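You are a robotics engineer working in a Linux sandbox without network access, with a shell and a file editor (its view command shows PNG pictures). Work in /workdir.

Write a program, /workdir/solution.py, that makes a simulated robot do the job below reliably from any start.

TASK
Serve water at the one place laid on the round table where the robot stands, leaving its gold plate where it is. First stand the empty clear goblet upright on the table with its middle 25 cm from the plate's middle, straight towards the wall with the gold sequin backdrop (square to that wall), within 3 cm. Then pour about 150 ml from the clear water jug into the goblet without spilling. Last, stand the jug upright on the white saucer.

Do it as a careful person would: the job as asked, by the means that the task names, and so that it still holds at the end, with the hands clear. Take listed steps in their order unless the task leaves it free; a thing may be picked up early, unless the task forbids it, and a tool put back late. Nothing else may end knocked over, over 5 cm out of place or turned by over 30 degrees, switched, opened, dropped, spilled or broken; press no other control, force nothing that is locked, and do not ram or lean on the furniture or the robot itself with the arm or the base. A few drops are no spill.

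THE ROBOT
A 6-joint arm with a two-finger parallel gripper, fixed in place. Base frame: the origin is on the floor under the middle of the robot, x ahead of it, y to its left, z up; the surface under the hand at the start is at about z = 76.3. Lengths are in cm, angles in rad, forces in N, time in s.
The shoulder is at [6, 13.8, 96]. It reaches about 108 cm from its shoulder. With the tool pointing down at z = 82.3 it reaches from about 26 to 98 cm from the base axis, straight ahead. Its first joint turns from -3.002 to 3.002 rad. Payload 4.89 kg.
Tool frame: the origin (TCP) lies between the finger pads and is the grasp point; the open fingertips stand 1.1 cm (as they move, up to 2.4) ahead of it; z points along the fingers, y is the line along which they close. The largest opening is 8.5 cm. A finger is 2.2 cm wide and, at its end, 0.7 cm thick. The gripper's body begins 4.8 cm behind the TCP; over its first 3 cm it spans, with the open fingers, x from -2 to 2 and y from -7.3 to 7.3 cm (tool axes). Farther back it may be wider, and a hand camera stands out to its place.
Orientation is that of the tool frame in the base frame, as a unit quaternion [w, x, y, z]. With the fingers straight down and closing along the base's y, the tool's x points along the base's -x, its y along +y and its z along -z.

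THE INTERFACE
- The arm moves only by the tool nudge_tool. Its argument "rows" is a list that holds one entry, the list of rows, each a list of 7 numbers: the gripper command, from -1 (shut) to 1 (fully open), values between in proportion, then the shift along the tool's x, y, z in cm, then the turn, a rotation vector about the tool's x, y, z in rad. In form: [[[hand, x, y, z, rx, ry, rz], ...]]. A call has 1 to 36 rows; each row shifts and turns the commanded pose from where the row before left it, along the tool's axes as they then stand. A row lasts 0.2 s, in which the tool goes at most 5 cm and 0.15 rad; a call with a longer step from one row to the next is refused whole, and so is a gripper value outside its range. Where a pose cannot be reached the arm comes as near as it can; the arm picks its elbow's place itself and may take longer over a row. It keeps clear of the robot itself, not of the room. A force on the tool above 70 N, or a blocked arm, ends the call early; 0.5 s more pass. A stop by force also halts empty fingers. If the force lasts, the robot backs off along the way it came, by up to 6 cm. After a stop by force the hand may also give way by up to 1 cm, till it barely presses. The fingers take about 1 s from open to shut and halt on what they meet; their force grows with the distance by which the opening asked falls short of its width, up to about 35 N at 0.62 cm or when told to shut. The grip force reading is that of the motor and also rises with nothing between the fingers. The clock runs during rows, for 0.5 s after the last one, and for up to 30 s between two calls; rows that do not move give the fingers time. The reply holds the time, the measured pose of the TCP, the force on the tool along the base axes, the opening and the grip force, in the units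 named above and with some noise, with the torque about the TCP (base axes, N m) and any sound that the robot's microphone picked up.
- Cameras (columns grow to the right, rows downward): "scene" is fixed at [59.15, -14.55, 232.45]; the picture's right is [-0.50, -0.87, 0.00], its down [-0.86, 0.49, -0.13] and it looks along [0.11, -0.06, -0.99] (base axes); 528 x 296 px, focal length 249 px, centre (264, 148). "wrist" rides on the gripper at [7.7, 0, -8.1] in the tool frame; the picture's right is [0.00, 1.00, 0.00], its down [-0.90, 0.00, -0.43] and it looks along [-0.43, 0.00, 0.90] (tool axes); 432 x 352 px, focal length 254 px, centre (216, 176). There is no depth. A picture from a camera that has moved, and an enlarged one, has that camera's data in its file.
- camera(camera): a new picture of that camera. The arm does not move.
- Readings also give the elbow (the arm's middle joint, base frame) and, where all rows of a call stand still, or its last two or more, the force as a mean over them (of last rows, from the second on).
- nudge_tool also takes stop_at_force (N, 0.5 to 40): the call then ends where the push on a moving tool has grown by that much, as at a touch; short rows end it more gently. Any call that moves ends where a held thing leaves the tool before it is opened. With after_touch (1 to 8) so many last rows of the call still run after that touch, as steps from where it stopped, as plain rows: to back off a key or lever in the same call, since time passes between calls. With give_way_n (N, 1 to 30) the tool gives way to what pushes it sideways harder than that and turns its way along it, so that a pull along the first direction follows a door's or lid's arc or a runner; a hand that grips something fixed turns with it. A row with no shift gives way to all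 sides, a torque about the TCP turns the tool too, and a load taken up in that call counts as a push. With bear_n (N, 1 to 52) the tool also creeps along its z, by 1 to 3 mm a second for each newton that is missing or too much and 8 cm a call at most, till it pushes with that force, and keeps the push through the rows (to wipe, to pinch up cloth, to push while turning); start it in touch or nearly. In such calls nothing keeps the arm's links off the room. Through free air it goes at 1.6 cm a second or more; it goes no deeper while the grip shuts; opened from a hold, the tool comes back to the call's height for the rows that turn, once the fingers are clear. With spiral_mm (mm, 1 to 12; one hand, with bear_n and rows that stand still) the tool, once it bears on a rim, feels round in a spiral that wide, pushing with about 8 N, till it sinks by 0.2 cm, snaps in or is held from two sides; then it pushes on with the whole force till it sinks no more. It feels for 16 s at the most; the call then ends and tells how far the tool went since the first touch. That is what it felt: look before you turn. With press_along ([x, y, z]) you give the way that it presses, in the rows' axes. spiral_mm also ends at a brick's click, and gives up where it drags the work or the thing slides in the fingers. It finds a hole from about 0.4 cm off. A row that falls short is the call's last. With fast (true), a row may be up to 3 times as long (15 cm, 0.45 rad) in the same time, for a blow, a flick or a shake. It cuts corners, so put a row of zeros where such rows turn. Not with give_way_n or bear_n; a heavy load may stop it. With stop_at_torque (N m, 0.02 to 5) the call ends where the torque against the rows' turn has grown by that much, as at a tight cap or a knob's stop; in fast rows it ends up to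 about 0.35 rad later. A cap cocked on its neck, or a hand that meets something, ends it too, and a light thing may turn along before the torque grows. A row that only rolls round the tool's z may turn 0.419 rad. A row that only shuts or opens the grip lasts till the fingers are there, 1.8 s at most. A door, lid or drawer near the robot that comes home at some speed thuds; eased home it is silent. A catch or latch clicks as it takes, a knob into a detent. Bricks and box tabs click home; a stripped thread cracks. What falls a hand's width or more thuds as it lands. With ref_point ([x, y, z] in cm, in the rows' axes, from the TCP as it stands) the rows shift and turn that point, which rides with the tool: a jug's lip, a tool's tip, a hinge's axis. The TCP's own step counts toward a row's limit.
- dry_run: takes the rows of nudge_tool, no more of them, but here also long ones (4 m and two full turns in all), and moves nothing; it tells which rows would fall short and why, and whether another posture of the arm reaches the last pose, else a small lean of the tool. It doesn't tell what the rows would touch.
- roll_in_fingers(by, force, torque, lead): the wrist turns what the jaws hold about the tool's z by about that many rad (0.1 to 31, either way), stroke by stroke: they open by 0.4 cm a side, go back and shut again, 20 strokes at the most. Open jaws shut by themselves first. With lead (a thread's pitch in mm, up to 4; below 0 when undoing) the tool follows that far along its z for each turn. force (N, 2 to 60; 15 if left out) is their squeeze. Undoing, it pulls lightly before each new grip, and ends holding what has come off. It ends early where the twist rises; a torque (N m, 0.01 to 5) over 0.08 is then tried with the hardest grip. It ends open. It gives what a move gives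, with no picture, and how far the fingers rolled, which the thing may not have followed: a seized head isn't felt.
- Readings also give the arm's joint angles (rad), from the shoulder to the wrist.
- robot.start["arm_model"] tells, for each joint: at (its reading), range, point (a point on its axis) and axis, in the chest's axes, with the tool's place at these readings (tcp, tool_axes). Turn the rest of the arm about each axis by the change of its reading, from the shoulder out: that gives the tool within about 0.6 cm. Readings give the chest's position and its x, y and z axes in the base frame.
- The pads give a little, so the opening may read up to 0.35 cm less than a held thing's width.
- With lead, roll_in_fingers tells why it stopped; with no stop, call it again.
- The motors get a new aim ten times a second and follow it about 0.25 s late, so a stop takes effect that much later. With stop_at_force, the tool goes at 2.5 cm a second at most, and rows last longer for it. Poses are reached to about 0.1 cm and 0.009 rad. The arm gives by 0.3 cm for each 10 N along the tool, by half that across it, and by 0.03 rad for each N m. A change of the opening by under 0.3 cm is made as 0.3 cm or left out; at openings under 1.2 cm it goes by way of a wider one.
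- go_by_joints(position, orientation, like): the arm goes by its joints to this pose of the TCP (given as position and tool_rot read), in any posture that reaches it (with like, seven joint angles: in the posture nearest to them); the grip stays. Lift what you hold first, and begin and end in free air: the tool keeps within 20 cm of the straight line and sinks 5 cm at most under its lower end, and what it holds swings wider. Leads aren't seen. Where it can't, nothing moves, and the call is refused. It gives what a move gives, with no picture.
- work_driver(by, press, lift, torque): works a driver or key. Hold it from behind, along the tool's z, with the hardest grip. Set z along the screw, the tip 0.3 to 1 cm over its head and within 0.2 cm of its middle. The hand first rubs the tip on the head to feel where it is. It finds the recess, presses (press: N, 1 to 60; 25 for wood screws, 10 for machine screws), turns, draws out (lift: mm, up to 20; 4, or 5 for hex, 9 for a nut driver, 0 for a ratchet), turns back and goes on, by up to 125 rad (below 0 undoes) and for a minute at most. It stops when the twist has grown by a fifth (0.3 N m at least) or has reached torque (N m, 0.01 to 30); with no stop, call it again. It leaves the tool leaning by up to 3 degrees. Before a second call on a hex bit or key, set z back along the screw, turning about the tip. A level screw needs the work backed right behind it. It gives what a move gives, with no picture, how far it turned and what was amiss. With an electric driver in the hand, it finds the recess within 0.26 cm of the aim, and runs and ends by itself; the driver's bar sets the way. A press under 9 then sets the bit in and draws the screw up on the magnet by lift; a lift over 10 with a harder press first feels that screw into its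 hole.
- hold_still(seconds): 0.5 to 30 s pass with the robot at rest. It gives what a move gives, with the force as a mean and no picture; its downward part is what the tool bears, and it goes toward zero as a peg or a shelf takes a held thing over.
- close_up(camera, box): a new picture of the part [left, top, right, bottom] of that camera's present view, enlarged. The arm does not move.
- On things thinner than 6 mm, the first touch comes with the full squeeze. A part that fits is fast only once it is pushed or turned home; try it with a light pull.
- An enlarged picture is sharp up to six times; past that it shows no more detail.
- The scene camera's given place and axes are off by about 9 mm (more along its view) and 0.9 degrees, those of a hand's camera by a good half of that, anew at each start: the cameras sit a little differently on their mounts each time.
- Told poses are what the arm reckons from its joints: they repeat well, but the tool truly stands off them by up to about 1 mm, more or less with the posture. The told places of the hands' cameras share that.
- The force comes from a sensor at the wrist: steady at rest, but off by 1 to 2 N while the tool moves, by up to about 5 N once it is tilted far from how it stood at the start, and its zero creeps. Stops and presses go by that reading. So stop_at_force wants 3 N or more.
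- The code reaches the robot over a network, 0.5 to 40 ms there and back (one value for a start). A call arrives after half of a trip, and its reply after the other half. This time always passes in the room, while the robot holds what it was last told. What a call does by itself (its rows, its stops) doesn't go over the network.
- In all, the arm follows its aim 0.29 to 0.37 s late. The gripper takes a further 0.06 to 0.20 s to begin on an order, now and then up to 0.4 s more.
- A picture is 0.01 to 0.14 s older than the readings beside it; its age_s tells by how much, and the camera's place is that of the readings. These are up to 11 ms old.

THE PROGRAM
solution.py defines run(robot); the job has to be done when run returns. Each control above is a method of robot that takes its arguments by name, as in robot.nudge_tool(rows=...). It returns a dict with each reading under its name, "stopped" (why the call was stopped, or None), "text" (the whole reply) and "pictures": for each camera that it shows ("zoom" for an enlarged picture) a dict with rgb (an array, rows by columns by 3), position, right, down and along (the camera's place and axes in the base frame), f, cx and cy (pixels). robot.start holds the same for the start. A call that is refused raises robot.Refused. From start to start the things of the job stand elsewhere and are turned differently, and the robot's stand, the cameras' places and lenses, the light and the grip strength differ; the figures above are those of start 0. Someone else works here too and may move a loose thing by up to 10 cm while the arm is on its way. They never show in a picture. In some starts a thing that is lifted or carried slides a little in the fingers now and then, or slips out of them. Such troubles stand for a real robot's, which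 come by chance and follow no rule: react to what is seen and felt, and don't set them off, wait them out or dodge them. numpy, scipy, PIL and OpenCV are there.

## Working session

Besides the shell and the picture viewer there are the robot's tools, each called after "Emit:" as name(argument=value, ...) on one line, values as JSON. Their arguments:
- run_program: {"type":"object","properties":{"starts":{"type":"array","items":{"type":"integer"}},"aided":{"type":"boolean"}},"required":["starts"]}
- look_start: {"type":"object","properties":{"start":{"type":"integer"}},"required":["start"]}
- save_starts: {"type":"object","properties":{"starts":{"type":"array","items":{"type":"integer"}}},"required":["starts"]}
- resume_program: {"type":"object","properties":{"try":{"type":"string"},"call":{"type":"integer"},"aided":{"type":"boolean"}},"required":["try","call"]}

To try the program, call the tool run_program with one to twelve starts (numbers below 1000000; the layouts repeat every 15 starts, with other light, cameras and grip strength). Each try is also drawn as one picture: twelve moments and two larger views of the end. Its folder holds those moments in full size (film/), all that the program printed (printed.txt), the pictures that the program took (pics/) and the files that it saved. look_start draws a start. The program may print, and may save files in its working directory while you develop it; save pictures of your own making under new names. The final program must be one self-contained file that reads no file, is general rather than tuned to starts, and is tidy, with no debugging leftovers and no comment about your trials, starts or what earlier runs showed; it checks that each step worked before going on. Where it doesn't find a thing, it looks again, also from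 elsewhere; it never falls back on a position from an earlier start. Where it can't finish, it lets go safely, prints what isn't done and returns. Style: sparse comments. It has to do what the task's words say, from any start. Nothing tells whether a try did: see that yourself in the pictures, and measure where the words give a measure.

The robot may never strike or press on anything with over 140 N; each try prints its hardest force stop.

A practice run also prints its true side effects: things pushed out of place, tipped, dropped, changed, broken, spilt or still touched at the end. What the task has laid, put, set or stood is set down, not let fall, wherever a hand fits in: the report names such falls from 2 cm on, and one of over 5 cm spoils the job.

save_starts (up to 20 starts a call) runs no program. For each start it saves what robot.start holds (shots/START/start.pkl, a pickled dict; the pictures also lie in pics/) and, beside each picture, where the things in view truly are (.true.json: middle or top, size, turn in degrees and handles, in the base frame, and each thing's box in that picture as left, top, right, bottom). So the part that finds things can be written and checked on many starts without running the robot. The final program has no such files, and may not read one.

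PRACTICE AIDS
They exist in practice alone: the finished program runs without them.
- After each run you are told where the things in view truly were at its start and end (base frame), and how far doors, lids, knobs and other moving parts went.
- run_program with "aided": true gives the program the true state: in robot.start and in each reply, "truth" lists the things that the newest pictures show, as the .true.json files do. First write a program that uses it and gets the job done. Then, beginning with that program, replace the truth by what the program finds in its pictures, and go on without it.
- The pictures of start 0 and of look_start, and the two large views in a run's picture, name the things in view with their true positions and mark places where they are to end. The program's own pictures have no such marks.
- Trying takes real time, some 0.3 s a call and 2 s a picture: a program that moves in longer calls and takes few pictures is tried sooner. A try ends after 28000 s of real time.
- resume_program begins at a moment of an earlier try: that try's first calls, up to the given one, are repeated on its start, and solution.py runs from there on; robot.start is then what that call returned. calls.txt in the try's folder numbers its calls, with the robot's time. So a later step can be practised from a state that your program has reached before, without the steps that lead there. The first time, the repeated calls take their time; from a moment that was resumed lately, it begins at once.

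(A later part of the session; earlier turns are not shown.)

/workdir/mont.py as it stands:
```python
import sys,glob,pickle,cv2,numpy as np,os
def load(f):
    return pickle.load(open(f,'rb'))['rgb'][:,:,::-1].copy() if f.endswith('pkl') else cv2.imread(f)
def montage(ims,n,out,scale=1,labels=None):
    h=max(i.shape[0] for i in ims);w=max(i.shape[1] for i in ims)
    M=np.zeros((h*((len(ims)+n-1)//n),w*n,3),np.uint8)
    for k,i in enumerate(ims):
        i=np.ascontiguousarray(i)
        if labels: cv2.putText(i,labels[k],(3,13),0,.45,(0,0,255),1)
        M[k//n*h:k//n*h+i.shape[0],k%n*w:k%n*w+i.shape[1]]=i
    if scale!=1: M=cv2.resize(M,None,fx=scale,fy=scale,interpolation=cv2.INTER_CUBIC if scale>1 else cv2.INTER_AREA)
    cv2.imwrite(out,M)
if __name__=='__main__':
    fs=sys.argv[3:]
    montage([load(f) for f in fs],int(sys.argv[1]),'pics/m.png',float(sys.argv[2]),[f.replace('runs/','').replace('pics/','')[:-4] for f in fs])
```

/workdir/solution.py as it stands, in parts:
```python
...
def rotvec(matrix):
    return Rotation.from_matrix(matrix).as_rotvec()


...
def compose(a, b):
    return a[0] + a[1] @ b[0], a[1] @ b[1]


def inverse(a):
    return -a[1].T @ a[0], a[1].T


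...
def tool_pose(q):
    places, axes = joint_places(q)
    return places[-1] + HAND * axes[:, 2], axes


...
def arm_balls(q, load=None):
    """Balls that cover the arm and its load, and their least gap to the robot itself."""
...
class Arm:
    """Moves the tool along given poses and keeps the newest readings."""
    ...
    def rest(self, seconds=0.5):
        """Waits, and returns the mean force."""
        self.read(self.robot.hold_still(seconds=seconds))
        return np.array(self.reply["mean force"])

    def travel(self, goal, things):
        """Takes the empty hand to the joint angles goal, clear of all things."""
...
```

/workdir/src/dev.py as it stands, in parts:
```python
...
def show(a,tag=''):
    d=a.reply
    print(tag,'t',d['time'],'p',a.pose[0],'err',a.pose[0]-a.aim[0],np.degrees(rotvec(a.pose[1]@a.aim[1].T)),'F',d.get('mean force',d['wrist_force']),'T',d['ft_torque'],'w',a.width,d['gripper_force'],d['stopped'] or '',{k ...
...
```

Emit:
run_program(starts=[1,2,3,7,9,11,12,13,16,17], aided=true)

```text
start 1: the program ran to its end; ended at 103 s after 52 calls; force stops 0; side effects: none; picture: runs/013_start1/film.png
truly, at the start (base frame, cm): goblet middle [77.8, -17.0, 83.7], turned -135.0 degrees; front round table top [95.5, -38.9, 76.3], turned -135.0 degrees; water jug middle [81.2, 15.3, 86.8], turned 38.0 degrees; saucer top [58.0, 12.7, 76.9], turned -135.0 degrees; charger plate middle [42.4, -9.0, 77.2], turned -135.0 degrees; flat-topped centrepiece stand middle [93.3, -38.6, 133.3], turned -97.0 degrees
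truly, at the end (base frame, cm): goblet middle [77.8, -17.0, 83.7], turned -135.0 degrees; front round table top [95.5, -38.9, 76.3], turned -135.0 degrees; water jug middle [81.2, 15.3, 86.8], turned 38.0 degrees; saucer top [58.0, 12.7, 76.9], turned -135.0 degrees; saucer middle [58.0, 12.7, 77.3], turned -135.0 degrees; charger plate middle [42.4, -9.0, 77.2], turned -135.0 degrees; flat-topped centrepiece stand middle [93.3, -38.6, 133.3], turned -97.0 degrees
[-0.38 -0.3   1.78 -0.84 -1.1  -0.39] 25.37144369641247
[-1.03 -0.3   1.78 -0.84 -1.1  -0.39] 17.624476619361463
plate 33
plate t 23.0 p [ 38.2  -21.79 114.72] err [ 0.02 -0.05  0.04] [-0.03  0.01 -0.04] F [-0.21, 0.63, -0.34] T [-0.05, 0.06, 0.01] w 8.53 0.1  
plate t 30.9 p [ 44.67   2.43 114.7 ] err [-0.04  0.01  0.02] [-0.02 -0.23 -0.09] F [-0.29, -0.6, 0.46] T [0.09, -0.1, -0.03] w 8.53 0.1  
saucer 40
saucer t 34.8 p [56.16 21.5  97.06] err [ 0.04 -0.02  0.03] [-0.16  0.11 -0.4 ] F [-0.53, -0.62, 0.59] T [0.1, -0.13, 0.06] w 8.53 0.0  
jug 26
jug t 38.5 p [ 68.64  21.54 108.78] err [-0.03 -0.    0.01] [-0.06  0.09  0.01] F [-0.77, -1.5, 0.09] T [0.05, -0.14, 0.18] w 8.53 0.2  
goblet 19
goblet t 42.5 p [71.09 -5.7  98.83] err [ 0.05 -0.04  0.06] [ 0.04 -0.02  0.07] F [0.08, -0.68, 0.77] T [0.05, -0.03, 0.05] w 8.53 0.1  
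CREEP [np.float64(0.78), np.float64(0.82), np.float64(0.83), np.float64(0.84), np.float64(0.83), np.float64(0.84), np.float64(0.83), np.float64(0.84), np.float64(0.82), np.float64(0.8), np.float64(0.84), np.float64(0.85), np.float64(0.86), np.float64(0.87), np.float64(0.9), np.float64(0.93), np.float64(0.93), np.float64(0.92), np.float64(0.89), np.float64(0.89)]

start 2: the program ran to its end; ended at 106 s after 53 calls; force stops 0; side effects: none; picture: runs/013_start2/film.png
truly, at the start (base frame, cm): goblet middle [43.0, -72.0, 83.7], turned 180.0 degrees; front round table top [40.0, -100.0, 76.3], turned 180.0 degrees; water jug middle [51.4, -51.9, 86.8], turned 178.0 degrees; saucer top [60.1, -34.1, 76.9], turned -2.0 degrees; charger plate middle [22.5, -45.8, 77.2], turned 180.0 degrees
truly, at the end (base frame, cm): goblet middle [43.0, -72.0, 83.7], turned 180.0 degrees; front round table top [40.0, -100.0, 76.3], turned 180.0 degrees; water jug middle [51.4, -51.9, 86.8], turned 178.0 degrees; saucer top [60.1, -34.1, 76.9], turned -2.0 degrees; charger plate middle [22.5, -45.8, 77.2], turned 180.0 degrees; flat-topped centrepiece stand middle [38.6, -98.3, 133.3], turned -142.0 degrees
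[-1.2  -0.3   1.78 -0.84 -1.1  -0.39] 25.37144369641247
[-1.85 -0.3   1.78 -0.84 -1.1  -0.39] 25.37144369641247
plate 26
plate t 23.8 p [ 24.57 -23.24 109.23] err [ 0.05 -0.03 -0.09] [-0.04  0.2  -0.13] F [0.74, 0.41, 0.64] T [0.02, 0.07, -0.13] w 8.53 0.1  
plate t 32.0 p [ 12.53 -50.93 114.6 ] err [ 0.05 -0.03 -0.05] [-0.12  0.15  0.05] F [-0.08, -0.67, 0.08] T [0.09, 0.04, 0.03] w 8.53 0.1  
saucer 38
saucer t 37.5 p [ 42.68 -38.41  88.55] err [ 0.09 -0.03 -0.07] [-0.03 -0.2  -0.02] F [-0.56, 0.32, -0.09] T [0.01, 0.03, -0.06] w 8.53 0.2  
jug 29
jug t 41.6 p [ 37.14 -51.57 104.2 ] err [ 0.13 -0.05 -0.02] [ 0.19 -0.15 -0.21] F [-1.05, 0.16, 0.32] T [0.02, 0.05, -0.04] w 8.53 0.1  
goblet 12
goblet t 45.2 p [ 27.25 -67.21  94.2 ] err [ 0.13 -0.02 -0.02] [-0.13 -0.    0.05] F [-0.42, -0.35, 1.3] T [0.1, 0.21, 0.01] w 8.53 0.0  
CREEP [np.float64(1.29), np.float64(1.3), np.float64(1.33), np.float64(1.32), np.float64(1.3), np.float64(1.25), np.float64(1.27), np.float64(1.28), np.float64(1.3), np.float64(1.3), np.float64(1.33), np.float64(1.3), np.float64(1.33), np.float64(1.33), np.float64(1.35), np.float64(1.33), np.float64(1.37), np.float64(1.35), np.float64(1.31), np.float64(1.32)]

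start 3: the program ran to its end; ended at 103 s after 53 calls; force stops 0; side effects: none; picture: runs/013_start3/film.png
truly, at the start (base frame, cm): goblet middle [48.0, -77.0, 83.7], turned 180.0 degrees; front round table top [45.0, -105.0, 76.3], turned 180.0 degrees; water jug middle [63.9, -58.0, 86.8], turned -171.0 degrees; saucer top [64.0, -40.7, 76.9], turned -88.0 degrees
truly, at the end (base frame, cm): goblet middle [48.0, -77.0, 83.7], turned 180.0 degrees; front round table top [45.0, -105.0, 76.3], turned 180.0 degrees; water jug middle [63.9, -58.0, 86.8], turned -171.0 degrees; saucer top [64.0, -40.7, 76.9], turned -88.0 degrees; charger plate middle [28.4, -47.6, 77.2], turned 180.0 degrees; flat-topped centrepiece stand middle [43.6, -103.3, 133.3], turned -142.0 degrees; fork middle [0.2, -61.4, 77.1], turned -33.0 degrees; saucer middle [64.0, -40.7, 77.3], turned -88.0 degrees
[-1.18 -0.3   1.78 -0.84 -1.1  -0.39] 25.37144369641247
[-1.83 -0.3   1.78 -0.84 -1.1  -0.39] 25.37144369641247
plate 30
plate t 23.5 p [ 30.11 -23.94 109.35] err [ 0.06 -0.01  0.01] [-0.02 -0.13 -0.04] F [-0.98, -2.05, -0.05] T [0.24, -0.17, 0.12] w 8.53 0.1  
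plate t 31.6 p [ 22.47 -53.15 114.67] err [ 0.05 -0.04  0.01] [ 0.11 -0.08  0.17] F [-1.47, -0.13, 0.31] T [-0.02, -0.13, -0.03] w 8.53 0.1  
saucer 35
saucer t 36.2 p [ 55.2  -42.47  97.  ] err [ 0.03 -0.01 -0.02] [-0.01  0.02  0.08] F [-2.59, -0.89, 0.19] T [0.09, -0.35, 0.04] w 8.53 0.1  
jug 22
jug t 39.5 p [ 53.8  -53.02 108.74] err [ 0.07  0.01 -0.02] [0.16 0.08 0.32] F [-3.82, -1.28, -0.56] T [0.12, -0.51, 0.26] w 8.53 0.0  
goblet 12
goblet t 43.2 p [ 37.75 -68.91  98.72] err [ 0.12 -0.04 -0.04] [ 0.18  0.16 -0.06] F [-3.18, -1.72, -0.35] T [0.18, -0.43, 0.35] w 8.53 0.2  
CREEP [np.float64(-0.38), np.float64(-0.36), np.float64(-0.37), np.float64(-0.36), np.float64(-0.38), np.float64(-0.43), np.float64(-0.47), np.float64(-0.48), np.float64(-0.51), np.float64(-0.51), np.float64(-0.52), np.float64(-0.55), np.float64(-0.58), np.float64(-0.58), np.float64(-0.57), np.float64(-0.58), np.float64(-0.57), np.float64(-0.57), np.float64(-0.6), np.float64(-0.61)]

start 7: the program ran to its end; ended at 107 s after 53 calls; force stops 0; side effects: none; picture: runs/013_start7/film.png
truly, at the start (base frame, cm): goblet middle [43.0, -77.0, 83.7], turned 180.0 degrees; front round table top [40.0, -105.0, 76.3], turned 180.0 degrees; water jug middle [51.5, -52.7, 86.8], turned -24.0 degrees; saucer top [72.1, -46.0, 76.9], turned 86.0 degrees; fork middle [-4.8, -61.4, 77.1], turned -33.0 degrees
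truly, at the end (base frame, cm): goblet middle [43.0, -77.0, 83.7], turned 180.0 degrees; front round table top [40.0, -105.0, 76.3], turned 180.0 degrees; water jug middle [51.5, -52.7, 86.8], turned -24.0 degrees; saucer top [72.1, -46.0, 76.9], turned 86.0 degrees; charger plate middle [22.5, -50.8, 77.2], turned -180.0 degrees; flat-topped centrepiece stand middle [38.7, -103.2, 133.3], turned -142.0 degrees; fork middle [-4.8, -61.4, 77.1], turned -33.0 degrees
[-1.19 -0.3   1.78 -0.84 -1.1  -0.39] 25.37144369641247
[-1.84 -0.3   1.78 -0.84 -1.1  -0.39] 25.37144369641247
plate 27
plate t 24.0 p [ 26.17 -27.06 109.28] err [ 0.   -0.08  0.02] [-0.12 -0.02 -0.1 ] F [0.08, -0.15, 1.48] T [0.23, 0.06, 0.0] w 8.53 0.1  
plate t 32.2 p [ 13.87 -54.9  114.64] err [-0.03 -0.03 -0.  ] [ 0.06 -0.18  0.02] F [0.22, -0.31, 0.22] T [-0.05, 0.01, 0.03] w 8.53 0.1  
saucer 19
saucer t 38.2 p [ 64.55 -40.82  97.  ] err [ 0.01 -0.06  0.  ] [-0.1   0.22  0.08] F [0.01, -0.22, 1.0] T [0.08, 0.08, 0.05] w 8.53 0.0  
jug 33
jug t 42.3 p [ 43.82 -45.15 112.03] err [ 0.01 -0.08 -0.01] [-0.16 -0.1   0.23] F [0.53, -0.88, 0.98] T [0.17, 0.11, 0.04] w 8.53 0.0  
goblet 7
goblet t 46.3 p [ 32.93 -68.23  98.68] err [-0.04 -0.06 -0.  ] [-0.04  0.05 -0.21] F [0.06, -1.01, 1.56] T [0.17, 0.14, 0.12] w 8.53 0.2  
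CREEP [np.float64(1.57), np.float64(1.55), np.float64(1.54), np.float64(1.57), np.float64(1.51), np.float64(1.51), np.float64(1.52), np.float64(1.53), np.float64(1.52), np.float64(1.58), np.float64(1.59), np.float64(1.59), np.float64(1.61), np.float64(1.61), np.float64(1.61), np.float64(1.62), np.float64(1.65), np.float64(1.67), np.float64(1.68), np.float64(1.7)]

start 9: the program ran to its end; ended at 106 s after 54 calls; force stops 0; side effects: none; picture: runs/013_start9/film.png
truly, at the start (base frame, cm): goblet middle [48.0, -77.0, 83.7], turned 180.0 degrees; front round table top [45.0, -105.0, 76.3], turned 180.0 degrees; water jug middle [65.0, -65.4, 86.8], turned -90.0 degrees; saucer top [66.6, -42.4, 76.9], turned -127.0 degrees
truly, at the end (base frame, cm): goblet middle [48.0, -77.0, 83.7], turned 180.0 degrees; front round table top [45.0, -105.0, 76.3], turned 180.0 degrees; water jug middle [65.0, -65.4, 86.8], turned -90.0 degrees; saucer top [66.6, -42.4, 76.9], turned -127.0 degrees; charger plate middle [37.4, -46.0, 77.2], turned 180.0 degrees; saucer middle [66.6, -42.4, 77.3], turned -127.0 degrees; flat-topped centrepiece stand middle [43.6, -103.3, 133.3], turned -142.0 degrees
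[-1.14 -0.3   1.78 -0.84 -1.1  -0.39] 25.37144369641247
[-1.79 -0.3   1.78 -0.84 -1.1  -0.39] 25.37144369641247
plate 29
plate t 22.9 p [ 27.94 -27.59 109.24] err [ 0.07 -0.   -0.  ] [-0.01 -0.24 -0.09] F [-0.92, -1.32, -0.81] T [0.11, -0.13, 0.08] w 8.52 0.1  
plate t 34.0 p [ 54.37 -42.42 114.67] err [0.03 0.01 0.06] [ 0.17 -0.17  0.08] F [1.67, 0.44, 0.06] T [-0.02, 0.21, -0.02] w 8.52 0.1  
saucer 35
saucer t 37.8 p [ 72.03 -35.06  96.98] err [-0.03  0.02  0.02] [ 0.13  0.14 -0.1 ] F [1.32, -0.24, -0.69] T [0.05, 0.2, -0.13] w 8.52 0.1  
jug 21
jug t 41.0 p [ 70.75 -51.23 108.71] err [-0.03  0.01  0.04] [ 0.12 -0.11  0.11] F [2.13, -0.15, -0.96] T [0.01, 0.26, -0.28] w 8.52 0.2  
goblet 9
goblet t 45.2 p [ 46.74 -63.76  98.68] err [0.04 0.02 0.01] [ 0.07  0.12 -0.23] F [1.22, -0.83, -0.92] T [0.06, 0.12, -0.2] w 8.52 0.0  
CREEP [np.float64(-0.93), np.float64(-0.92), np.float64(-0.89), np.float64(-0.87), np.float64(-0.88), np.float64(-0.93), np.float64(-0.89), np.float64(-0.89), np.float64(-0.9), np.float64(-0.88), np.float64(-0.87), np.float64(-0.93), np.float64(-0.97), np.float64(-1.03), np.float64(-1.05), np.float64(-1.08), np.float64(-1.12), np.float64(-1.15), np.float64(-1.14), np.float64(-1.17)]

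start 11: the program crashed; ended at 13 s after 6 calls; force stops 0; side effects: none; picture: runs/013_start11/film.png
truly, at the start (base frame, cm): goblet middle [38.0, -77.0, 83.7], turned 180.0 degrees; front round table top [35.0, -105.0, 76.3], turned 180.0 degrees; water jug middle [60.0, -55.3, 86.8], turned 92.0 degrees; saucer top [44.7, -45.9, 76.9], turned 1.0 degrees
truly, at the end (base frame, cm): goblet middle [38.0, -77.0, 83.7], turned 180.0 degrees; front round table top [35.0, -105.0, 76.3], turned 180.0 degrees; water jug middle [60.0, -55.3, 86.8], turned 92.0 degrees; saucer top [44.7, -45.9, 76.9], turned 1.0 degrees; charger plate middle [17.5, -50.8, 77.2], turned 180.0 degrees
[-1.29 -0.3   1.78 -0.84 -1.1  -0.39] 25.37144369641247
[-1.94 -0.3   1.78 -0.84 -1.1  -0.39] 25.37144369641247
Traceback (most recent call last):
  File "solution.py", line 610, in run
    q=outlook(b+az,.65,43,42);print(q,clearance(q,th));a.travel(q,th);dpic(a,'survey')
                                                       ~~~~~~~~^^^^^^
  File "solution.py", line 464, in travel
    self.trace([self.aim] + [tool_pose(q) for q in states], 3.5)
    ~~~~~~~~~~^^^^^^^^^^^^^^^^^^^^^^^^^^^^^^^^^^^^^^^^^^^^^^^^^^
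  File "solution.py", line 431, in trace
    return self.send(rows, **options)
           ~~~~~~~~~^^^^^^^^^^^^^^^^^
  File "solution.py", line 414, in send
    raise Trouble(stopped or "the arm fell short of its aim")
<run_path>.Trouble: the arm fell short of its aim

start 12: the program ran to its end; ended at 105 s after 53 calls; force stops 0; side effects: none; picture: runs/013_start12/film.png
truly, at the start (base frame, cm): goblet middle [77.8, -17.0, 83.7], turned -135.0 degrees; front round table top [95.5, -38.9, 76.3], turned -135.0 degrees; water jug middle [80.2, 17.8, 86.8], turned -33.0 degrees; saucer top [55.6, 14.5, 76.9], turned 123.0 degrees; saucer middle [55.6, 14.5, 77.3], turned 123.0 degrees
truly, at the end (base frame, cm): goblet middle [77.8, -17.0, 83.7], turned -135.0 degrees; front round table top [95.5, -38.9, 76.3], turned -135.0 degrees; water jug middle [80.2, 17.8, 86.8], turned -33.0 degrees; saucer middle [55.6, 14.5, 77.3], turned 123.0 degrees; charger plate middle [44.8, -12.9, 77.2], turned -135.0 degrees; flat-topped centrepiece stand middle [93.3, -38.6, 133.3], turned -97.0 degrees
[-0.37 -0.3   1.78 -0.84 -1.1  -0.39] 25.37144369641247
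[-1.02 -0.3   1.78 -0.84 -1.1  -0.39] 19.919734439469355
plate 34
plate t 22.8 p [ 38.58 -23.71 114.74] err [-0.02 -0.04  0.05] [ 0.14 -0.21 -0.15] F [0.96, -0.53, 0.94] T [0.02, 0.23, 0.1] w 8.51 0.0  
plate t 33.5 p [ 41.34  -2.83 114.75] err [-0.07 -0.06  0.06] [ 0.12 -0.15 -0.21] F [0.1, 0.55, 0.89] T [0.01, 0.0, -0.04] w 8.51 0.0  
saucer 44
saucer t 37.6 p [46.6  15.48 97.13] err [-0.06 -0.05  0.08] [0.03 0.1  0.14] F [0.43, -0.37, 1.78] T [0.05, 0.17, 0.02] w 8.51 0.0  
jug 26
jug t 41.1 p [ 65.22  20.82 108.83] err [-0.08 -0.05  0.04] [0.05 0.13 0.18] F [0.58, -1.03, 2.35] T [0.15, 0.25, 0.09] w 8.51 0.0  
goblet 23
goblet t 44.9 p [70.93 -5.75 98.85] err [-0.1  -0.07  0.06] [ 0.07 -0.04 -0.03] F [0.43, 0.74, 1.88] T [0.13, 0.06, -0.07] w 8.51 0.0  
CREEP [np.float64(1.89), np.float64(1.9), np.float64(1.89), np.float64(1.89), np.float64(1.91), np.float64(1.93), np.float64(1.93), np.float64(1.94), np.float64(1.92), np.float64(1.92), np.float64(1.92), np.float64(1.92), np.float64(1.92), np.float64(1.92), np.float64(1.94), np.float64(1.98), np.float64(1.98), np.float64(1.96), np.float64(1.96), np.float64(1.95)]

start 13: the program ran to its end; ended at 104 s after 53 calls; force stops 0; side effects: none; picture: runs/013_start13/film.png
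truly, at the start (base frame, cm): goblet middle [77.8, -17.0, 83.7], turned -135.0 degrees; front round table top [95.5, -38.9, 76.3], turned -135.0 degrees; water jug middle [81.6, 3.2, 86.8], turned -45.0 degrees; saucer top [62.7, 19.4, 76.9], turned -58.0 degrees
truly, at the end (base frame, cm): goblet middle [77.8, -17.0, 83.7], turned -135.0 degrees; front round table top [95.5, -38.9, 76.3], turned -135.0 degrees; water jug middle [81.6, 3.2, 86.8], turned -45.0 degrees; saucer top [62.7, 19.4, 76.9], turned -58.0 degrees; charger plate middle [44.8, -12.9, 77.2], turned -135.0 degrees; saucer middle [62.7, 19.4, 77.3], turned -58.0 degrees; flat-topped centrepiece stand middle [93.3, -38.6, 133.3], turned -97.0 degrees
[-0.35 -0.3   1.78 -0.84 -1.1  -0.39] 25.37144369641247
[-1.   -0.3   1.78 -0.84 -1.1  -0.39] 18.63733763103672
plate 34
plate t 22.4 p [ 38.04 -21.64 114.71] err [-0.09  0.01  0.01] [-0.13  0.23  0.1 ] F [-0.61, 0.12, 1.03] T [-0.05, 0.04, -0.02] w 8.53 0.0  
plate t 33.0 p [ 39.86  -0.66 114.73] err [-0.01 -0.06  0.03] [ 0.18  0.06 -0.35] F [-1.32, 0.39, 0.36] T [-0.02, -0.14, 0.07] w 8.53 0.1  
saucer 41
saucer t 37.2 p [53.71 19.91 97.01] err [-0.   -0.09 -0.05] [ 0.07  0.01 -0.2 ] F [-1.84, 0.41, 0.91] T [0.01, -0.13, 0.02] w 8.53 0.0  
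jug 24
jug t 40.6 p [ 67.51   8.98 108.69] err [-0.07 -0.1  -0.11] [-0.04  0.09  0.09] F [-3.45, 1.28, 1.08] T [-0.01, -0.16, 0.04] w 8.53 0.0  
goblet 16
goblet t 43.9 p [67.   -9.26 98.72] err [-0.14 -0.04 -0.08] [-0.36 -0.22  0.05] F [-2.84, 1.06, 2.1] T [0.07, -0.06, 0.15] w 8.53 0.0  
CREEP [np.float64(2.08), np.float64(2.06), np.float64(2.1), np.float64(2.12), np.float64(2.15), np.float64(2.14), np.float64(2.14), np.float64(2.14), np.float64(2.09), np.float64(2.09), np.float64(2.08), np.float64(2.11), np.float64(2.16), np.float64(2.11), np.float64(2.11), np.float64(2.13), np.float64(2.14), np.float64(2.17), np.float64(2.18), np.float64(2.16)]

start 16: the program ran to its end; ended at 106 s after 53 calls; force stops 0; side effects: none; picture: runs/013_start16/film.png
truly, at the start (base frame, cm): goblet middle [77.8, -17.0, 83.7], turned -135.0 degrees; front round table top [95.5, -38.9, 76.3], turned -135.0 degrees; water jug middle [81.2, 15.3, 86.8], turned 38.0 degrees; saucer top [58.0, 12.7, 76.9], turned -135.0 degrees; fork middle [33.0, -39.7, 77.1], turned 12.0 degrees; charger plate middle [42.4, -9.0, 77.2], turned -135.0 degrees
truly, at the end (base frame, cm): goblet middle [77.8, -17.0, 83.7], turned -135.0 degrees; front round table top [95.5, -38.9, 76.3], turned -135.0 degrees; water jug middle [81.2, 15.3, 86.8], turned 38.0 degrees; saucer top [58.0, 12.7, 76.9], turned -135.0 degrees; saucer middle [58.0, 12.7, 77.3], turned -135.0 degrees; charger plate middle [42.4, -9.0, 77.2], turned -135.0 degrees; flat-topped centrepiece stand middle [93.3, -38.6, 133.3], turned -97.0 degrees
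[-0.34 -0.3   1.78 -0.84 -1.1  -0.39] 25.37144369641247
[-0.99 -0.3   1.78 -0.84 -1.1  -0.39] 16.249478683038166
plate 38
plate t 22.9 p [ 37.17 -17.06 114.73] err [ 0.06 -0.02  0.08] [ 0.14  0.29 -0.02] F [-0.68, 0.11, -1.48] T [0.07, -0.17, -0.05] w 8.53 0.1  
plate t 33.7 p [ 36.26   4.23 114.72] err [ 0.06 -0.01  0.07] [-0.14  0.04  0.03] F [0.66, -0.1, -0.32] T [-0.01, 0.07, -0.02] w 8.53 0.0  
saucer 40
saucer t 37.5 p [48.98 14.12 97.03] err [ 0.01 -0.01  0.02] [ 0.05 -0.07  0.12] F [0.35, 0.23, -0.64] T [-0.03, 0.0, 0.0] w 8.53 0.0  
jug 24
jug t 41.1 p [ 66.51  16.63 108.72] err [ 0.06 -0.09  0.  ] [-0.01  0.33 -0.24] F [0.18, 0.25, -1.71] T [-0.06, -0.11, -0.01] w 8.53 0.0  
goblet 19
goblet t 44.9 p [70.94 -5.7  98.74] err [-0.01 -0.11  0.02] [-0.02  0.18  0.15] F [0.09, 0.41, -0.71] T [-0.07, 0.02, -0.02] w 8.53 0.1  
CREEP [np.float64(-0.72), np.float64(-0.68), np.float64(-0.7), np.float64(-0.73), np.float64(-0.74), np.float64(-0.73), np.float64(-0.74), np.float64(-0.7), np.float64(-0.7), np.float64(-0.69), np.float64(-0.71), np.float64(-0.71), np.float64(-0.7), np.float64(-0.71), np.float64(-0.72), np.float64(-0.7), np.float64(-0.71), np.float64(-0.73), np.float64(-0.73), np.float64(-0.73)]

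start 17: the program ran to its end; ended at 104 s after 53 calls; force stops 0; side effects: none; picture: runs/013_start17/film.png
truly, at the start (base frame, cm): goblet middle [43.0, -72.0, 83.7], turned 180.0 degrees; front round table top [40.0, -100.0, 76.3], turned 180.0 degrees; water jug middle [51.4, -51.9, 86.8], turned 178.0 degrees; saucer top [60.1, -34.1, 76.9], turned -2.0 degrees
truly, at the end (base frame, cm): goblet middle [43.0, -72.0, 83.7], turned 180.0 degrees; front round table top [40.0, -100.0, 76.3], turned 180.0 degrees; water jug middle [51.4, -51.9, 86.8], turned 178.0 degrees; saucer top [60.1, -34.1, 76.9], turned -2.0 degrees; charger plate middle [22.5, -45.8, 77.2], turned -180.0 degrees; flat-topped centrepiece stand middle [38.7, -98.2, 133.3], turned -142.0 degrees; fork middle [-4.8, -56.4, 77.1], turned -33.0 degrees
[-1.14 -0.3   1.78 -0.84 -1.1  -0.39] 25.37144369641247
[-1.79 -0.3   1.78 -0.84 -1.1  -0.39] 25.37144369641247
plate 28
plate t 23.3 p [ 28.6  -25.16 109.3 ] err [ 0.05 -0.   -0.01] [0.03 0.   0.17] F [0.95, -0.79, -1.73] T [-0.12, 0.0, -0.14] w 8.51 0.0  
plate t 31.5 p [ 18.67 -53.73 114.57] err [ 0.05 -0.04 -0.09] [-0.07 -0.11  0.1 ] F [-0.38, 0.9, 0.97] T [-0.13, -0.02, -0.06] w 8.51 0.1  
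saucer 37
saucer t 36.3 p [ 42.61 -38.18  88.58] err [ 0.08  0.04 -0.05] [ 0.14  0.23 -0.16] F [-1.36, 0.56, 1.63] T [-0.06, 0.02, -0.13] w 8.51 0.1  
jug 30
jug t 40.0 p [ 37.08 -51.36 104.19] err [ 0.09  0.   -0.04] [ 0.22 -0.24 -0.05] F [-1.43, 0.47, 0.4] T [-0.03, -0.13, -0.08] w 8.51 0.0  
goblet 10
goblet t 43.5 p [ 27.22 -67.03  94.14] err [ 0.08 -0.   -0.09] [-0.05  0.25  0.2 ] F [-0.62, 0.36, 0.48] T [-0.02, -0.09, -0.07] w 8.51 0.0  
CREEP [np.float64(0.46), np.float64(0.46), np.float64(0.44), np.float64(0.41), np.float64(0.4), np.float64(0.42), np.float64(0.42), np.float64(0.41), np.float64(0.41), np.float64(0.43), np.float64(0.44), np.float64(0.44), np.float64(0.45), np.float64(0.43), np.float64(0.44), np.float64(0.44), np.float64(0.44), np.float64(0.43), np.float64(0.44), np.float64(0.44)]
```

```bash
cd /workdir && cut -c1-900 runs/013_start11/calls.txt; ls runs/013_start11; python3 mont.py 4 .9 $(for s in 1 2 7 9 13 17; do ls runs/013_start$s/v00[0-3]*.pkl; done)
```

```text
1 0.3 s camera
2 8.2 s nudge_tool
3 9.6 s nudge_tool
4 10.7 s hold_still
5 10.7 s camera
6 13.0 s nudge_tool
calls.txt
film
film.png
pics
printed.txt
solution.py
v000_survey.pkl
```

View /workdir/pics/m.png

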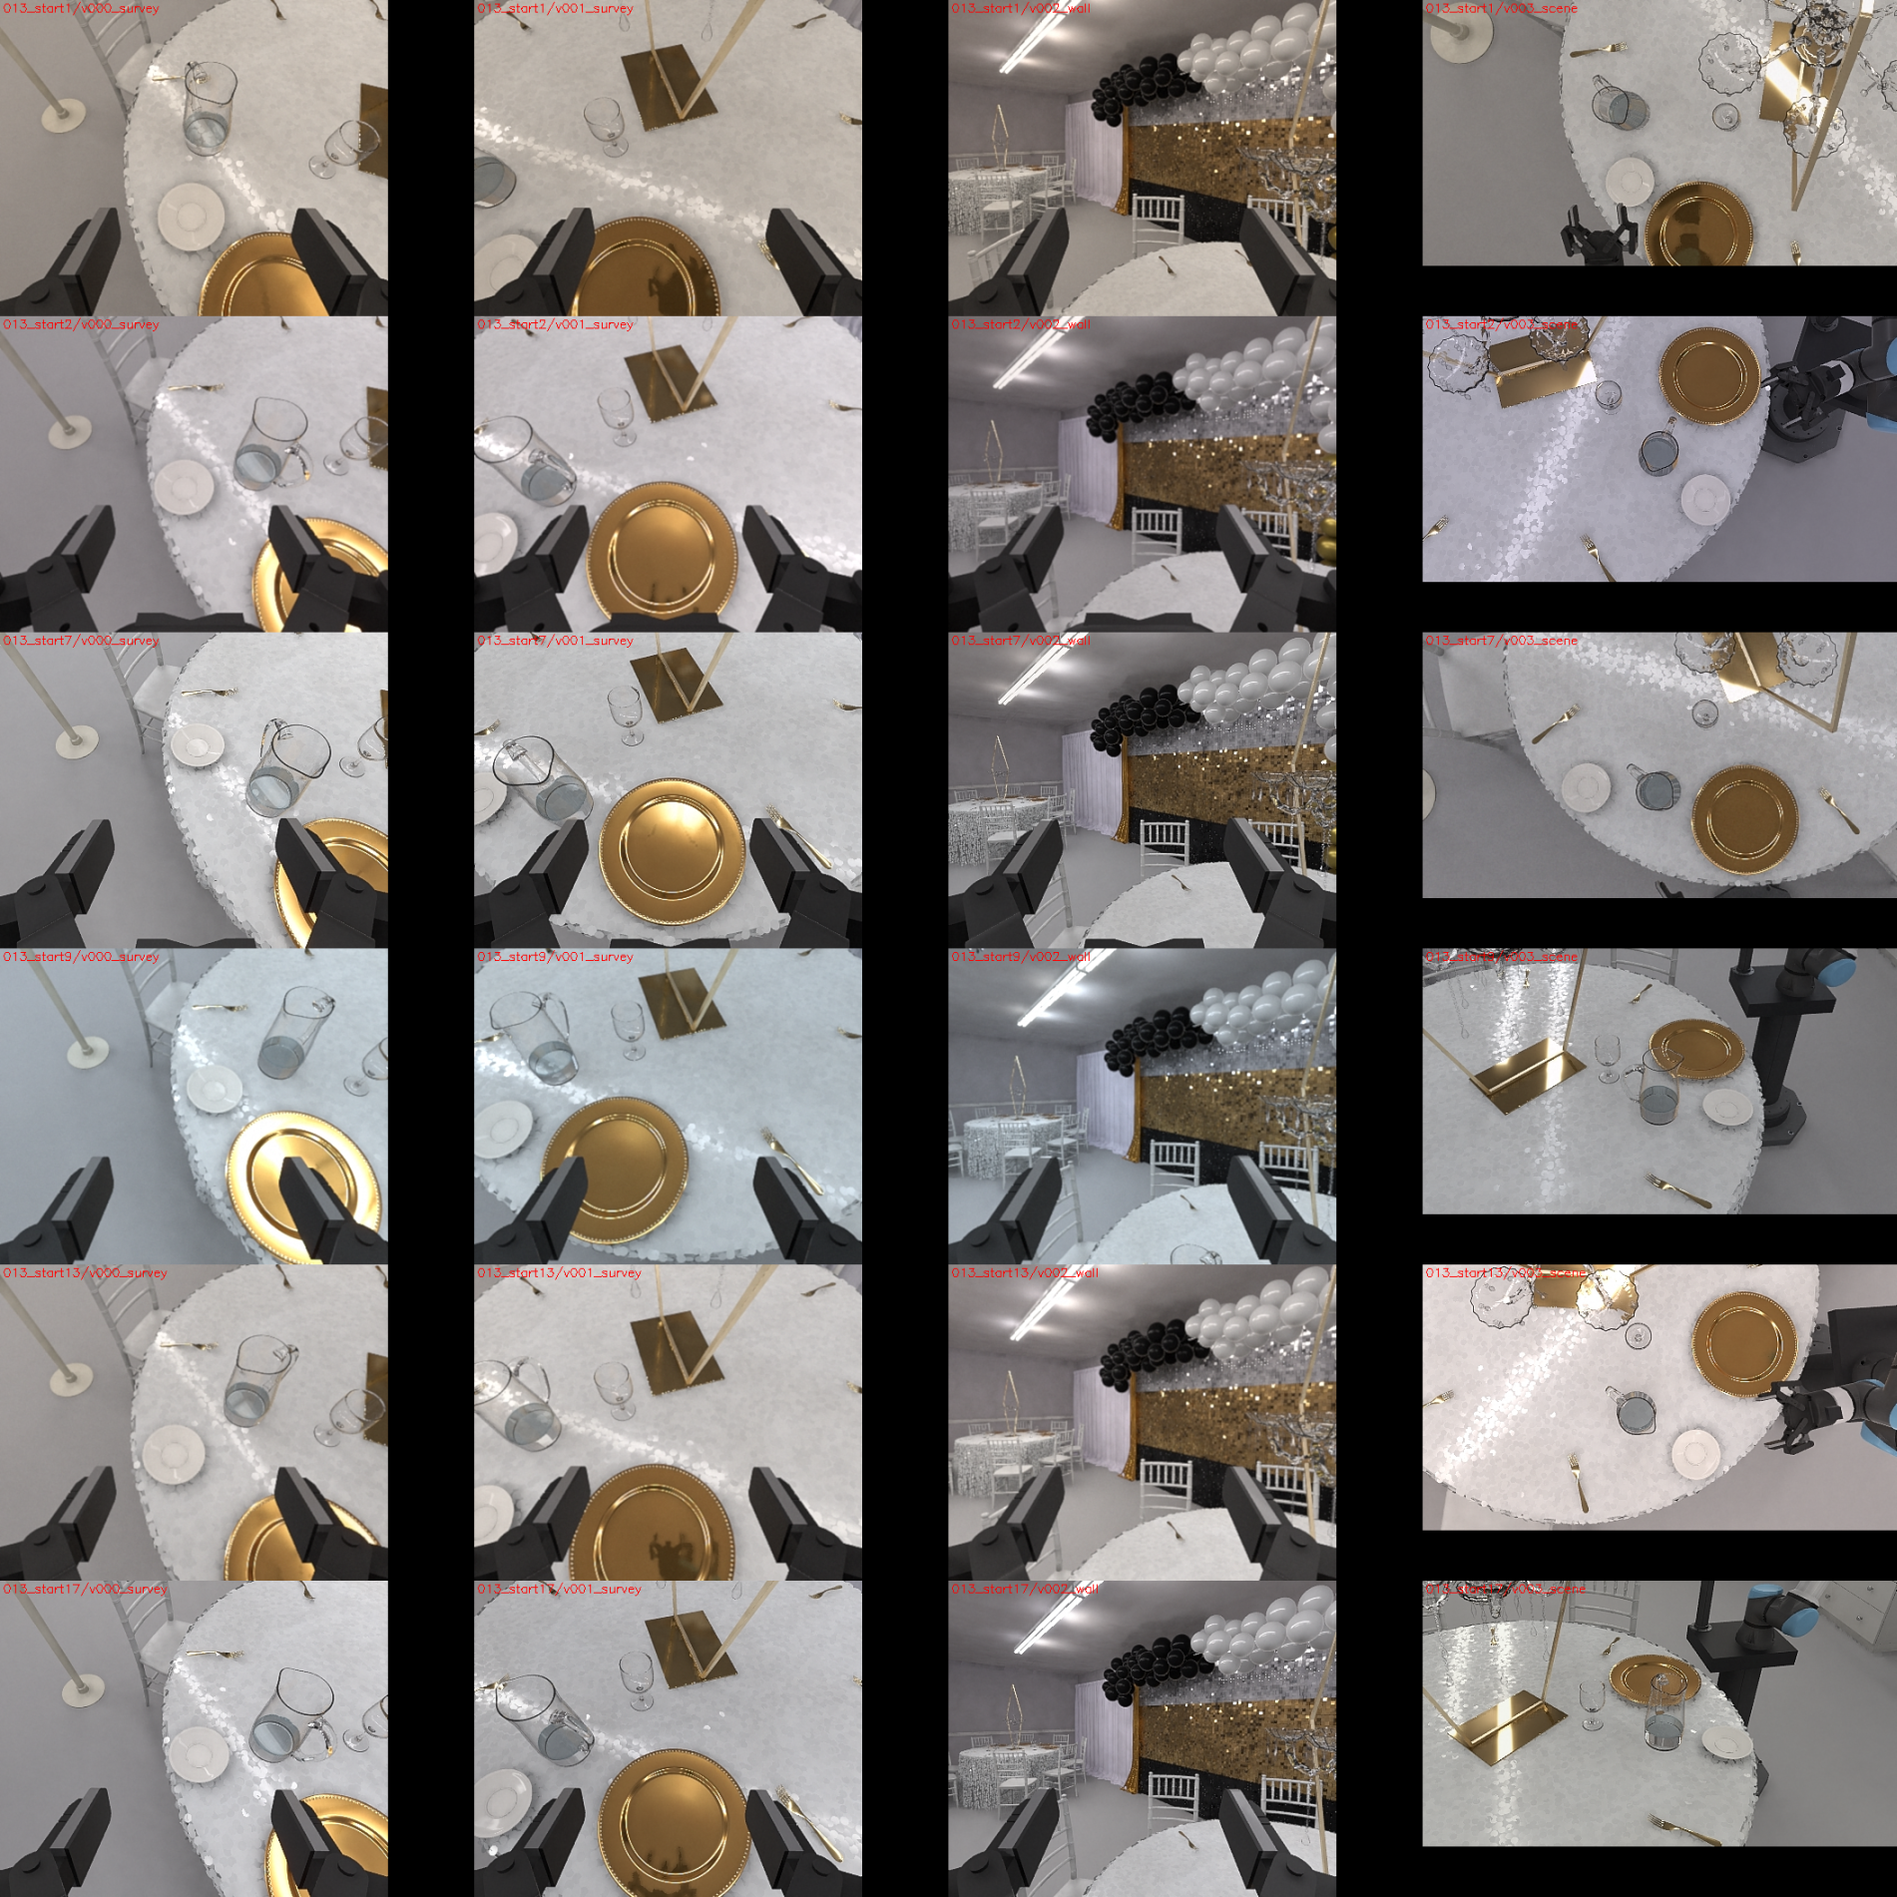

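View /workdir/runs/013_start11/film.png

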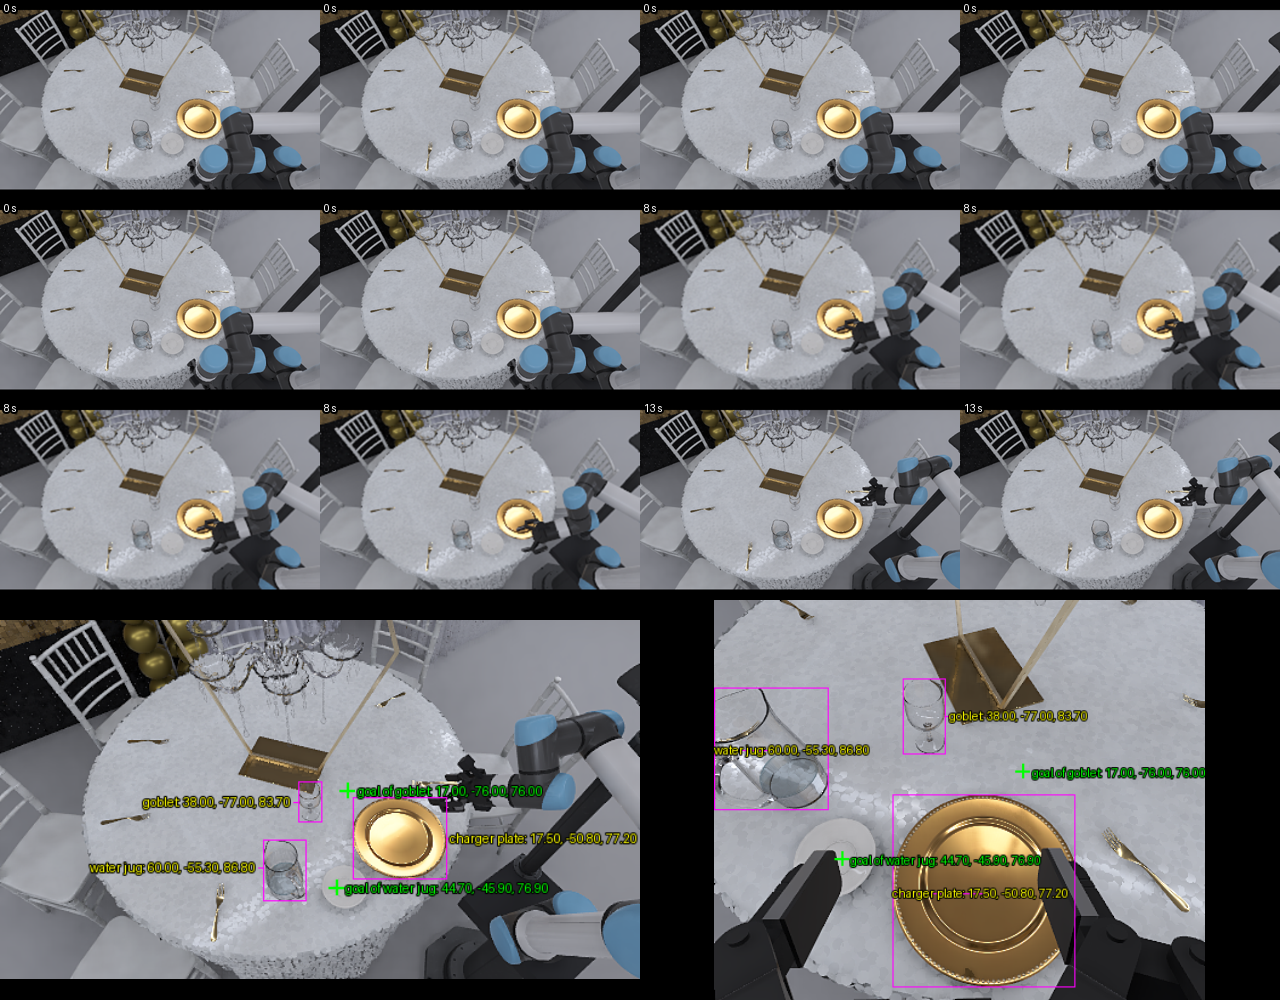

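```bash
cd /workdir && cat > src/x2.py <<'E'
def dry(a,poses):
    rows=[];aim=a.aim
    for p in poses:
        s,t=compose(inverse(aim),p);rows.append([1.,*map(float,s),*map(float,rotvec(t))]);aim=p
    return a.robot.dry_run(rows=[rows])['text']
def run(robot):
    a=Arm(robot);th={}
    q=np.array([-1.29,-.3,1.78,-.84,-1.1,-.39])
    a.travel(q,th);print(a.joints)
    for q2,q3 in((-.3,1.78),(-.2,1.78),(-.1,1.78),(-.3,2.0),(-.3,2.2),(-.1,2.),(-.3,1.5)):
        g=q.copy();g[1:3]=q2,q3
        Q=[q+(g-q)*k/3 for k in(1,2,3)]+[g-[.04*k,0,0,0,0,0] for k in range(1,34)]
        print(q2,q3,np.array([arm_balls(x)[1] for x in Q]).round(0));print(dry(a,[tool_pose(x) for x in Q])[:700])
    q[0]=-1.94
    try:a.travel(q,th)
    except Trouble:pass
    print(a.reply['text']);show(a);a.rest();show(a)
E
cat src/[a-e]_*.py src/dev.py src/x2.py > solution.py
```

```text
(no output)
```

Emit:
run_program(starts=[11], aided=true)

```text
start 11: the program ran to its end; ended at 14 s after 12 calls; force stops 0; side effects: none; picture: runs/014_start11/film.png
truly, at the start (base frame, cm): goblet middle [38.0, -77.0, 83.7], turned 180.0 degrees; front round table top [35.0, -105.0, 76.3], turned 180.0 degrees; water jug middle [60.0, -55.3, 86.8], turned 92.0 degrees; saucer top [44.7, -45.9, 76.9], turned 1.0 degrees
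truly, at the end (base frame, cm): goblet middle [38.0, -77.0, 83.7], turned 180.0 degrees; front round table top [35.0, -105.0, 76.3], turned 180.0 degrees; water jug middle [60.0, -55.3, 86.8], turned 92.0 degrees; saucer top [44.7, -45.9, 76.9], turned 1.0 degrees; charger plate middle [17.5, -50.8, 77.2], turned 180.0 degrees
 fall short: row 18, 19, 20, 21, 22, 23, 24, 25, 26, 27, 28, 29, 30, 31, 32, 33, 34, 35, 36 (row 18: the arm would meet the robot's body; short by 1.6 cm and 0.035 rad; no clear posture reaches the last pose from here; it does with the tool turned by [-0.227, 0.105, -0.035] rad about the base axes)
-0.3 2.2 [10. 10. 10. 10. 10. 10. 10. 10. 10. 10. 10.  9.  8.  7.  6.  5.  4.  3.  2.  1.  0. -1. -2. -3. -4. -5. -6. -6. -7. -7. -6. -6. -6. -7. -6. -5.]
would fall short: row 18, 19, 20, 21, 22, 23, 24, 25, 26, 27, 28, 29, 30, 31, 32, 33, 34, 35, 36 (row 18: the arm would meet the robot's body; short by 1.1 cm and 0.035 rad; another posture of the arm reaches the last pose)
-0.1 2.0 [10. 10. 10. 10. 10. 10. 10. 10. 10. 10. 10. 10. 10.  9.  8.  8.  7.  6.  5.  4.  3.  2.  1.  0. -1. -2. -3. -3. -4. -5. -6. -6. -6. -6. -5. -4.]
would fall short: row 20, 21, 22, 23, 24, 25, 26, 27, 28, 29, 30, 31, 32, 33, 34, 35, 36 (row 20: the arm would meet the robot's body; short by 0.9 cm and 0.017 rad; no clear posture reaches the last pose from here; it does with the tool turned by [-0.07, 0.209, -0.14] rad about the base axes)
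-0.3 1.5 [10.  8.  7.  7.  6.  5.  4.  4.  3.  2.  1. -0. -1. -2. -3. -4. -5. -5. -5. -5. -5. -5. -5. -5. -5. -5. -5. -6. -6. -6. -5. -5. -6. -6. -6. -7.]
would fall short: row 9, 10, 11, 12, 13, 14, 15, 16, 17, 18, 19, 20, 21, 22, 23, 24, 25, 26, 27, 28, 29, 30, 31, 32, 33, 34, 35, 36 (row 9: the arm would meet the robot's body; short by 0.6 cm and 0.017 rad; no clear posture reaches the last pose from here)
time: 12.9
position: [19.73, -40.72, 118.2]
tool_rot: [0.256, 0.728, -0.523, 0.362]
wrist_force: [1.1, 0.6, -0.7]
ft_torque: [-0.08, 0.11, -0.23]
gripper_width: 8.53
gripper_force: 0.1
joint angles: [-1.85, -0.302, 0.0, 1.78, -0.843, -1.098, -0.394]
elbow: [10.11, 11.88, 136.59]
out of reach, approached as far as the arm can: row 8 (row 8: the arm would meet the robot's body; short by 0.4 cm and 0.017 rad)
joints allow a turn about the tool's z of: [3.316, -2.618]
chest position: [-0.01, -0.02, 95.99]
chest axes: [[1.0, -0.0001, 0.0], [0.0001, 1.0, 0.0], [0.0, 0.0, 1.0]]
 t 12.9 p [ 19.73 -40.72 118.2 ] err [0. 0. 0.] [0. 0. 0.] F [1.1, 0.6, -0.7] T [-0.08, 0.11, -0.23] w 8.53 0.1  {'out of reach, approached as far as the arm can': "row 8 (row 8: the arm would meet the robot's body; short by 0.4 cm and 0.017 rad)"}
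 t 13.9 p [ 19.77 -40.69 118.21] err [0.04 0.03 0.01] [ 0.02  0.11 -0.15] F [1.28, 0.88, -0.6] T [-0.04, 0.14, -0.27] w 8.53 0.1
```

```bash
cd /workdir && head -c 4000 runs/014*/printed.txt
```

```text
[-1.29 -0.3   1.78 -0.84 -1.1  -0.39]
-0.3 1.78 [10. 10. 10. 10. 10. 10. 10.  9.  9.  8.  7.  7.  6.  6.  6.  5.  5.  4.  3.  2.  1. -0. -1. -2. -3. -4. -5. -6. -7. -6. -6. -6. -7. -7. -6. -5.]
would fall short: row 18, 19, 20, 21, 22, 23, 24, 25, 26, 27, 28, 29, 30, 31, 32, 33, 34, 35, 36 (row 18: the arm would meet the robot's body; short by 1.6 cm and 0.035 rad; no clear posture reaches the last pose from here; it does with the tool turned by [0.14, 0.279, -0.419] rad about the base axes)
-0.2 1.78 [10. 10. 10. 10. 10. 10. 10. 10. 10. 10. 10.  9.  9.  9.  8.  7.  7.  6.  5.  4.  3.  2.  1.  1. -0. -1. -2. -3. -4. -5. -6. -7. -7. -6. -5. -4.]
would fall short: row 19, 20, 21, 22, 23, 24, 25, 26, 27, 28, 29, 30, 31, 32, 33, 34, 35, 36 (row 19: the arm would meet the robot's body; short by 1.8 cm and 0.035 rad; no clear posture reaches the last pose from here; it does with the tool turned by [0.105, -0.192, 0.157] rad about the base axes)
-0.1 1.78 [10. 10. 10. 10. 10. 10. 10. 10. 10. 10. 10. 10. 10.  9.  8.  7.  7.  6.  5.  4.  3.  2.  1.  0. -1. -2. -3. -4. -5. -6. -7. -7. -7. -6. -6. -5.]
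would fall short: row 22, 23, 24, 25, 26, 27, 28, 29, 30, 31, 32, 33, 34, 35, 36 (row 22: the arm would meet the robot's body; short by 1.8 cm and 0.035 rad; no clear posture reaches the last pose from here; it does with the tool turned by [-0.105, -0.157, 0.175] rad about the base axes)
-0.3 2.0 [10. 10. 10. 10. 10. 10. 10. 10. 10. 10. 10. 10.  9.  8.  7.  6.  5.  4.  3.  2.  1. -0. -1. -2. -3. -4. -5. -6. -7. -7. -6. -6. -7. -7. -6. -5.]
would fall short: row 18, 19, 20, 21, 22, 23, 24, 25, 26, 27, 28, 29, 30, 31, 32, 33, 34, 35, 36 (row 18: the arm would meet the robot's body; short by 1.6 cm and 0.035 rad; no clear posture reaches the last pose from here; it does with the tool turned by [-0.227, 0.105, -0.035] rad about the base axes)
-0.3 2.2 [10. 10. 10. 10. 10. 10. 10. 10. 10. 10. 10.  9.  8.  7.  6.  5.  4.  3.  2.  1.  0. -1. -2. -3. -4. -5. -6. -6. -7. -7. -6. -6. -6. -7. -6. -5.]
would fall short: row 18, 19, 20, 21, 22, 23, 24, 25, 26, 27, 28, 29, 30, 31, 32, 33, 34, 35, 36 (row 18: the arm would meet the robot's body; short by 1.1 cm and 0.035 rad; another posture of the arm reaches the last pose)
-0.1 2.0 [10. 10. 10. 10. 10. 10. 10. 10. 10. 10. 10. 10. 10.  9.  8.  8.  7.  6.  5.  4.  3.  2.  1.  0. -1. -2. -3. -3. -4. -5. -6. -6. -6. -6. -5. -4.]
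would fall short: row 20, 21, 22, 23, 24, 25, 26, 27, 28, 29, 30, 31, 32, 33, 34, 35, 36 (row 20: the arm would meet the robot's body; short by 0.9 cm and 0.017 rad; no clear posture reaches the last pose from here; it does with the tool turned by [-0.07, 0.209, -0.14] rad about the base axes)
-0.3 1.5 [10.  8.  7.  7.  6.  5.  4.  4.  3.  2.  1. -0. -1. -2. -3. -4. -5. -5. -5. -5. -5. -5. -5. -5. -5. -5. -5. -6. -6. -6. -5. -5. -6. -6. -6. -7.]
would fall short: row 9, 10, 11, 12, 13, 14, 15, 16, 17, 18, 19, 20, 21, 22, 23, 24, 25, 26, 27, 28, 29, 30, 31, 32, 33, 34, 35, 36 (row 9: the arm would meet the robot's body; short by 0.6 cm and 0.017 rad; no clear posture reaches the last pose from here)
time: 12.9
position: [19.73, -40.72, 118.2]
tool_rot: [0.256, 0.728, -0.523, 0.362]
wrist_force: [1.1, 0.6, -0.7]
ft_torque: [-0.08, 0.11, -0.23]
gripper_width: 8.53
gripper_force: 0.1
joint angles: [-1.85, -0.302, 0.0, 1.78, -0.843, -1.098, -0.394]
elbow: [10.11, 11.88, 136.59]
out of reach, approached as far as the arm can: row 8 (row 8: the arm would meet the robot's body; short by 0.4 cm and 0.017 rad)
joints allow a turn about the tool's z of: [3.316, -2.618]
chest position: [-0.01, -0.02, 95.99]
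chest axes: [[1.0, -0.0001, 0.0], [0.0001, 1.0, 0.0], [0.0, 0.0, 1.0]]
 t 12.9 p [ 19.73 -40.72 118.2 ] err [0. 0. 0.] [0. 0. 0.] F [1.1, 0.6, -0.7] T [-0.08, 0.11, -0.23] w 8.53 0.1  {'out of reach, approached as far as the arm can': "row 8 (row 8: the arm would meet the robot's body; short by 0.4 cm and 0.017 rad)"}
 t 13.9 p [ 19.77 -40.69 118.21] err [0.04 0.03 0.01] [ 0.02  0.11 -0.15]
```

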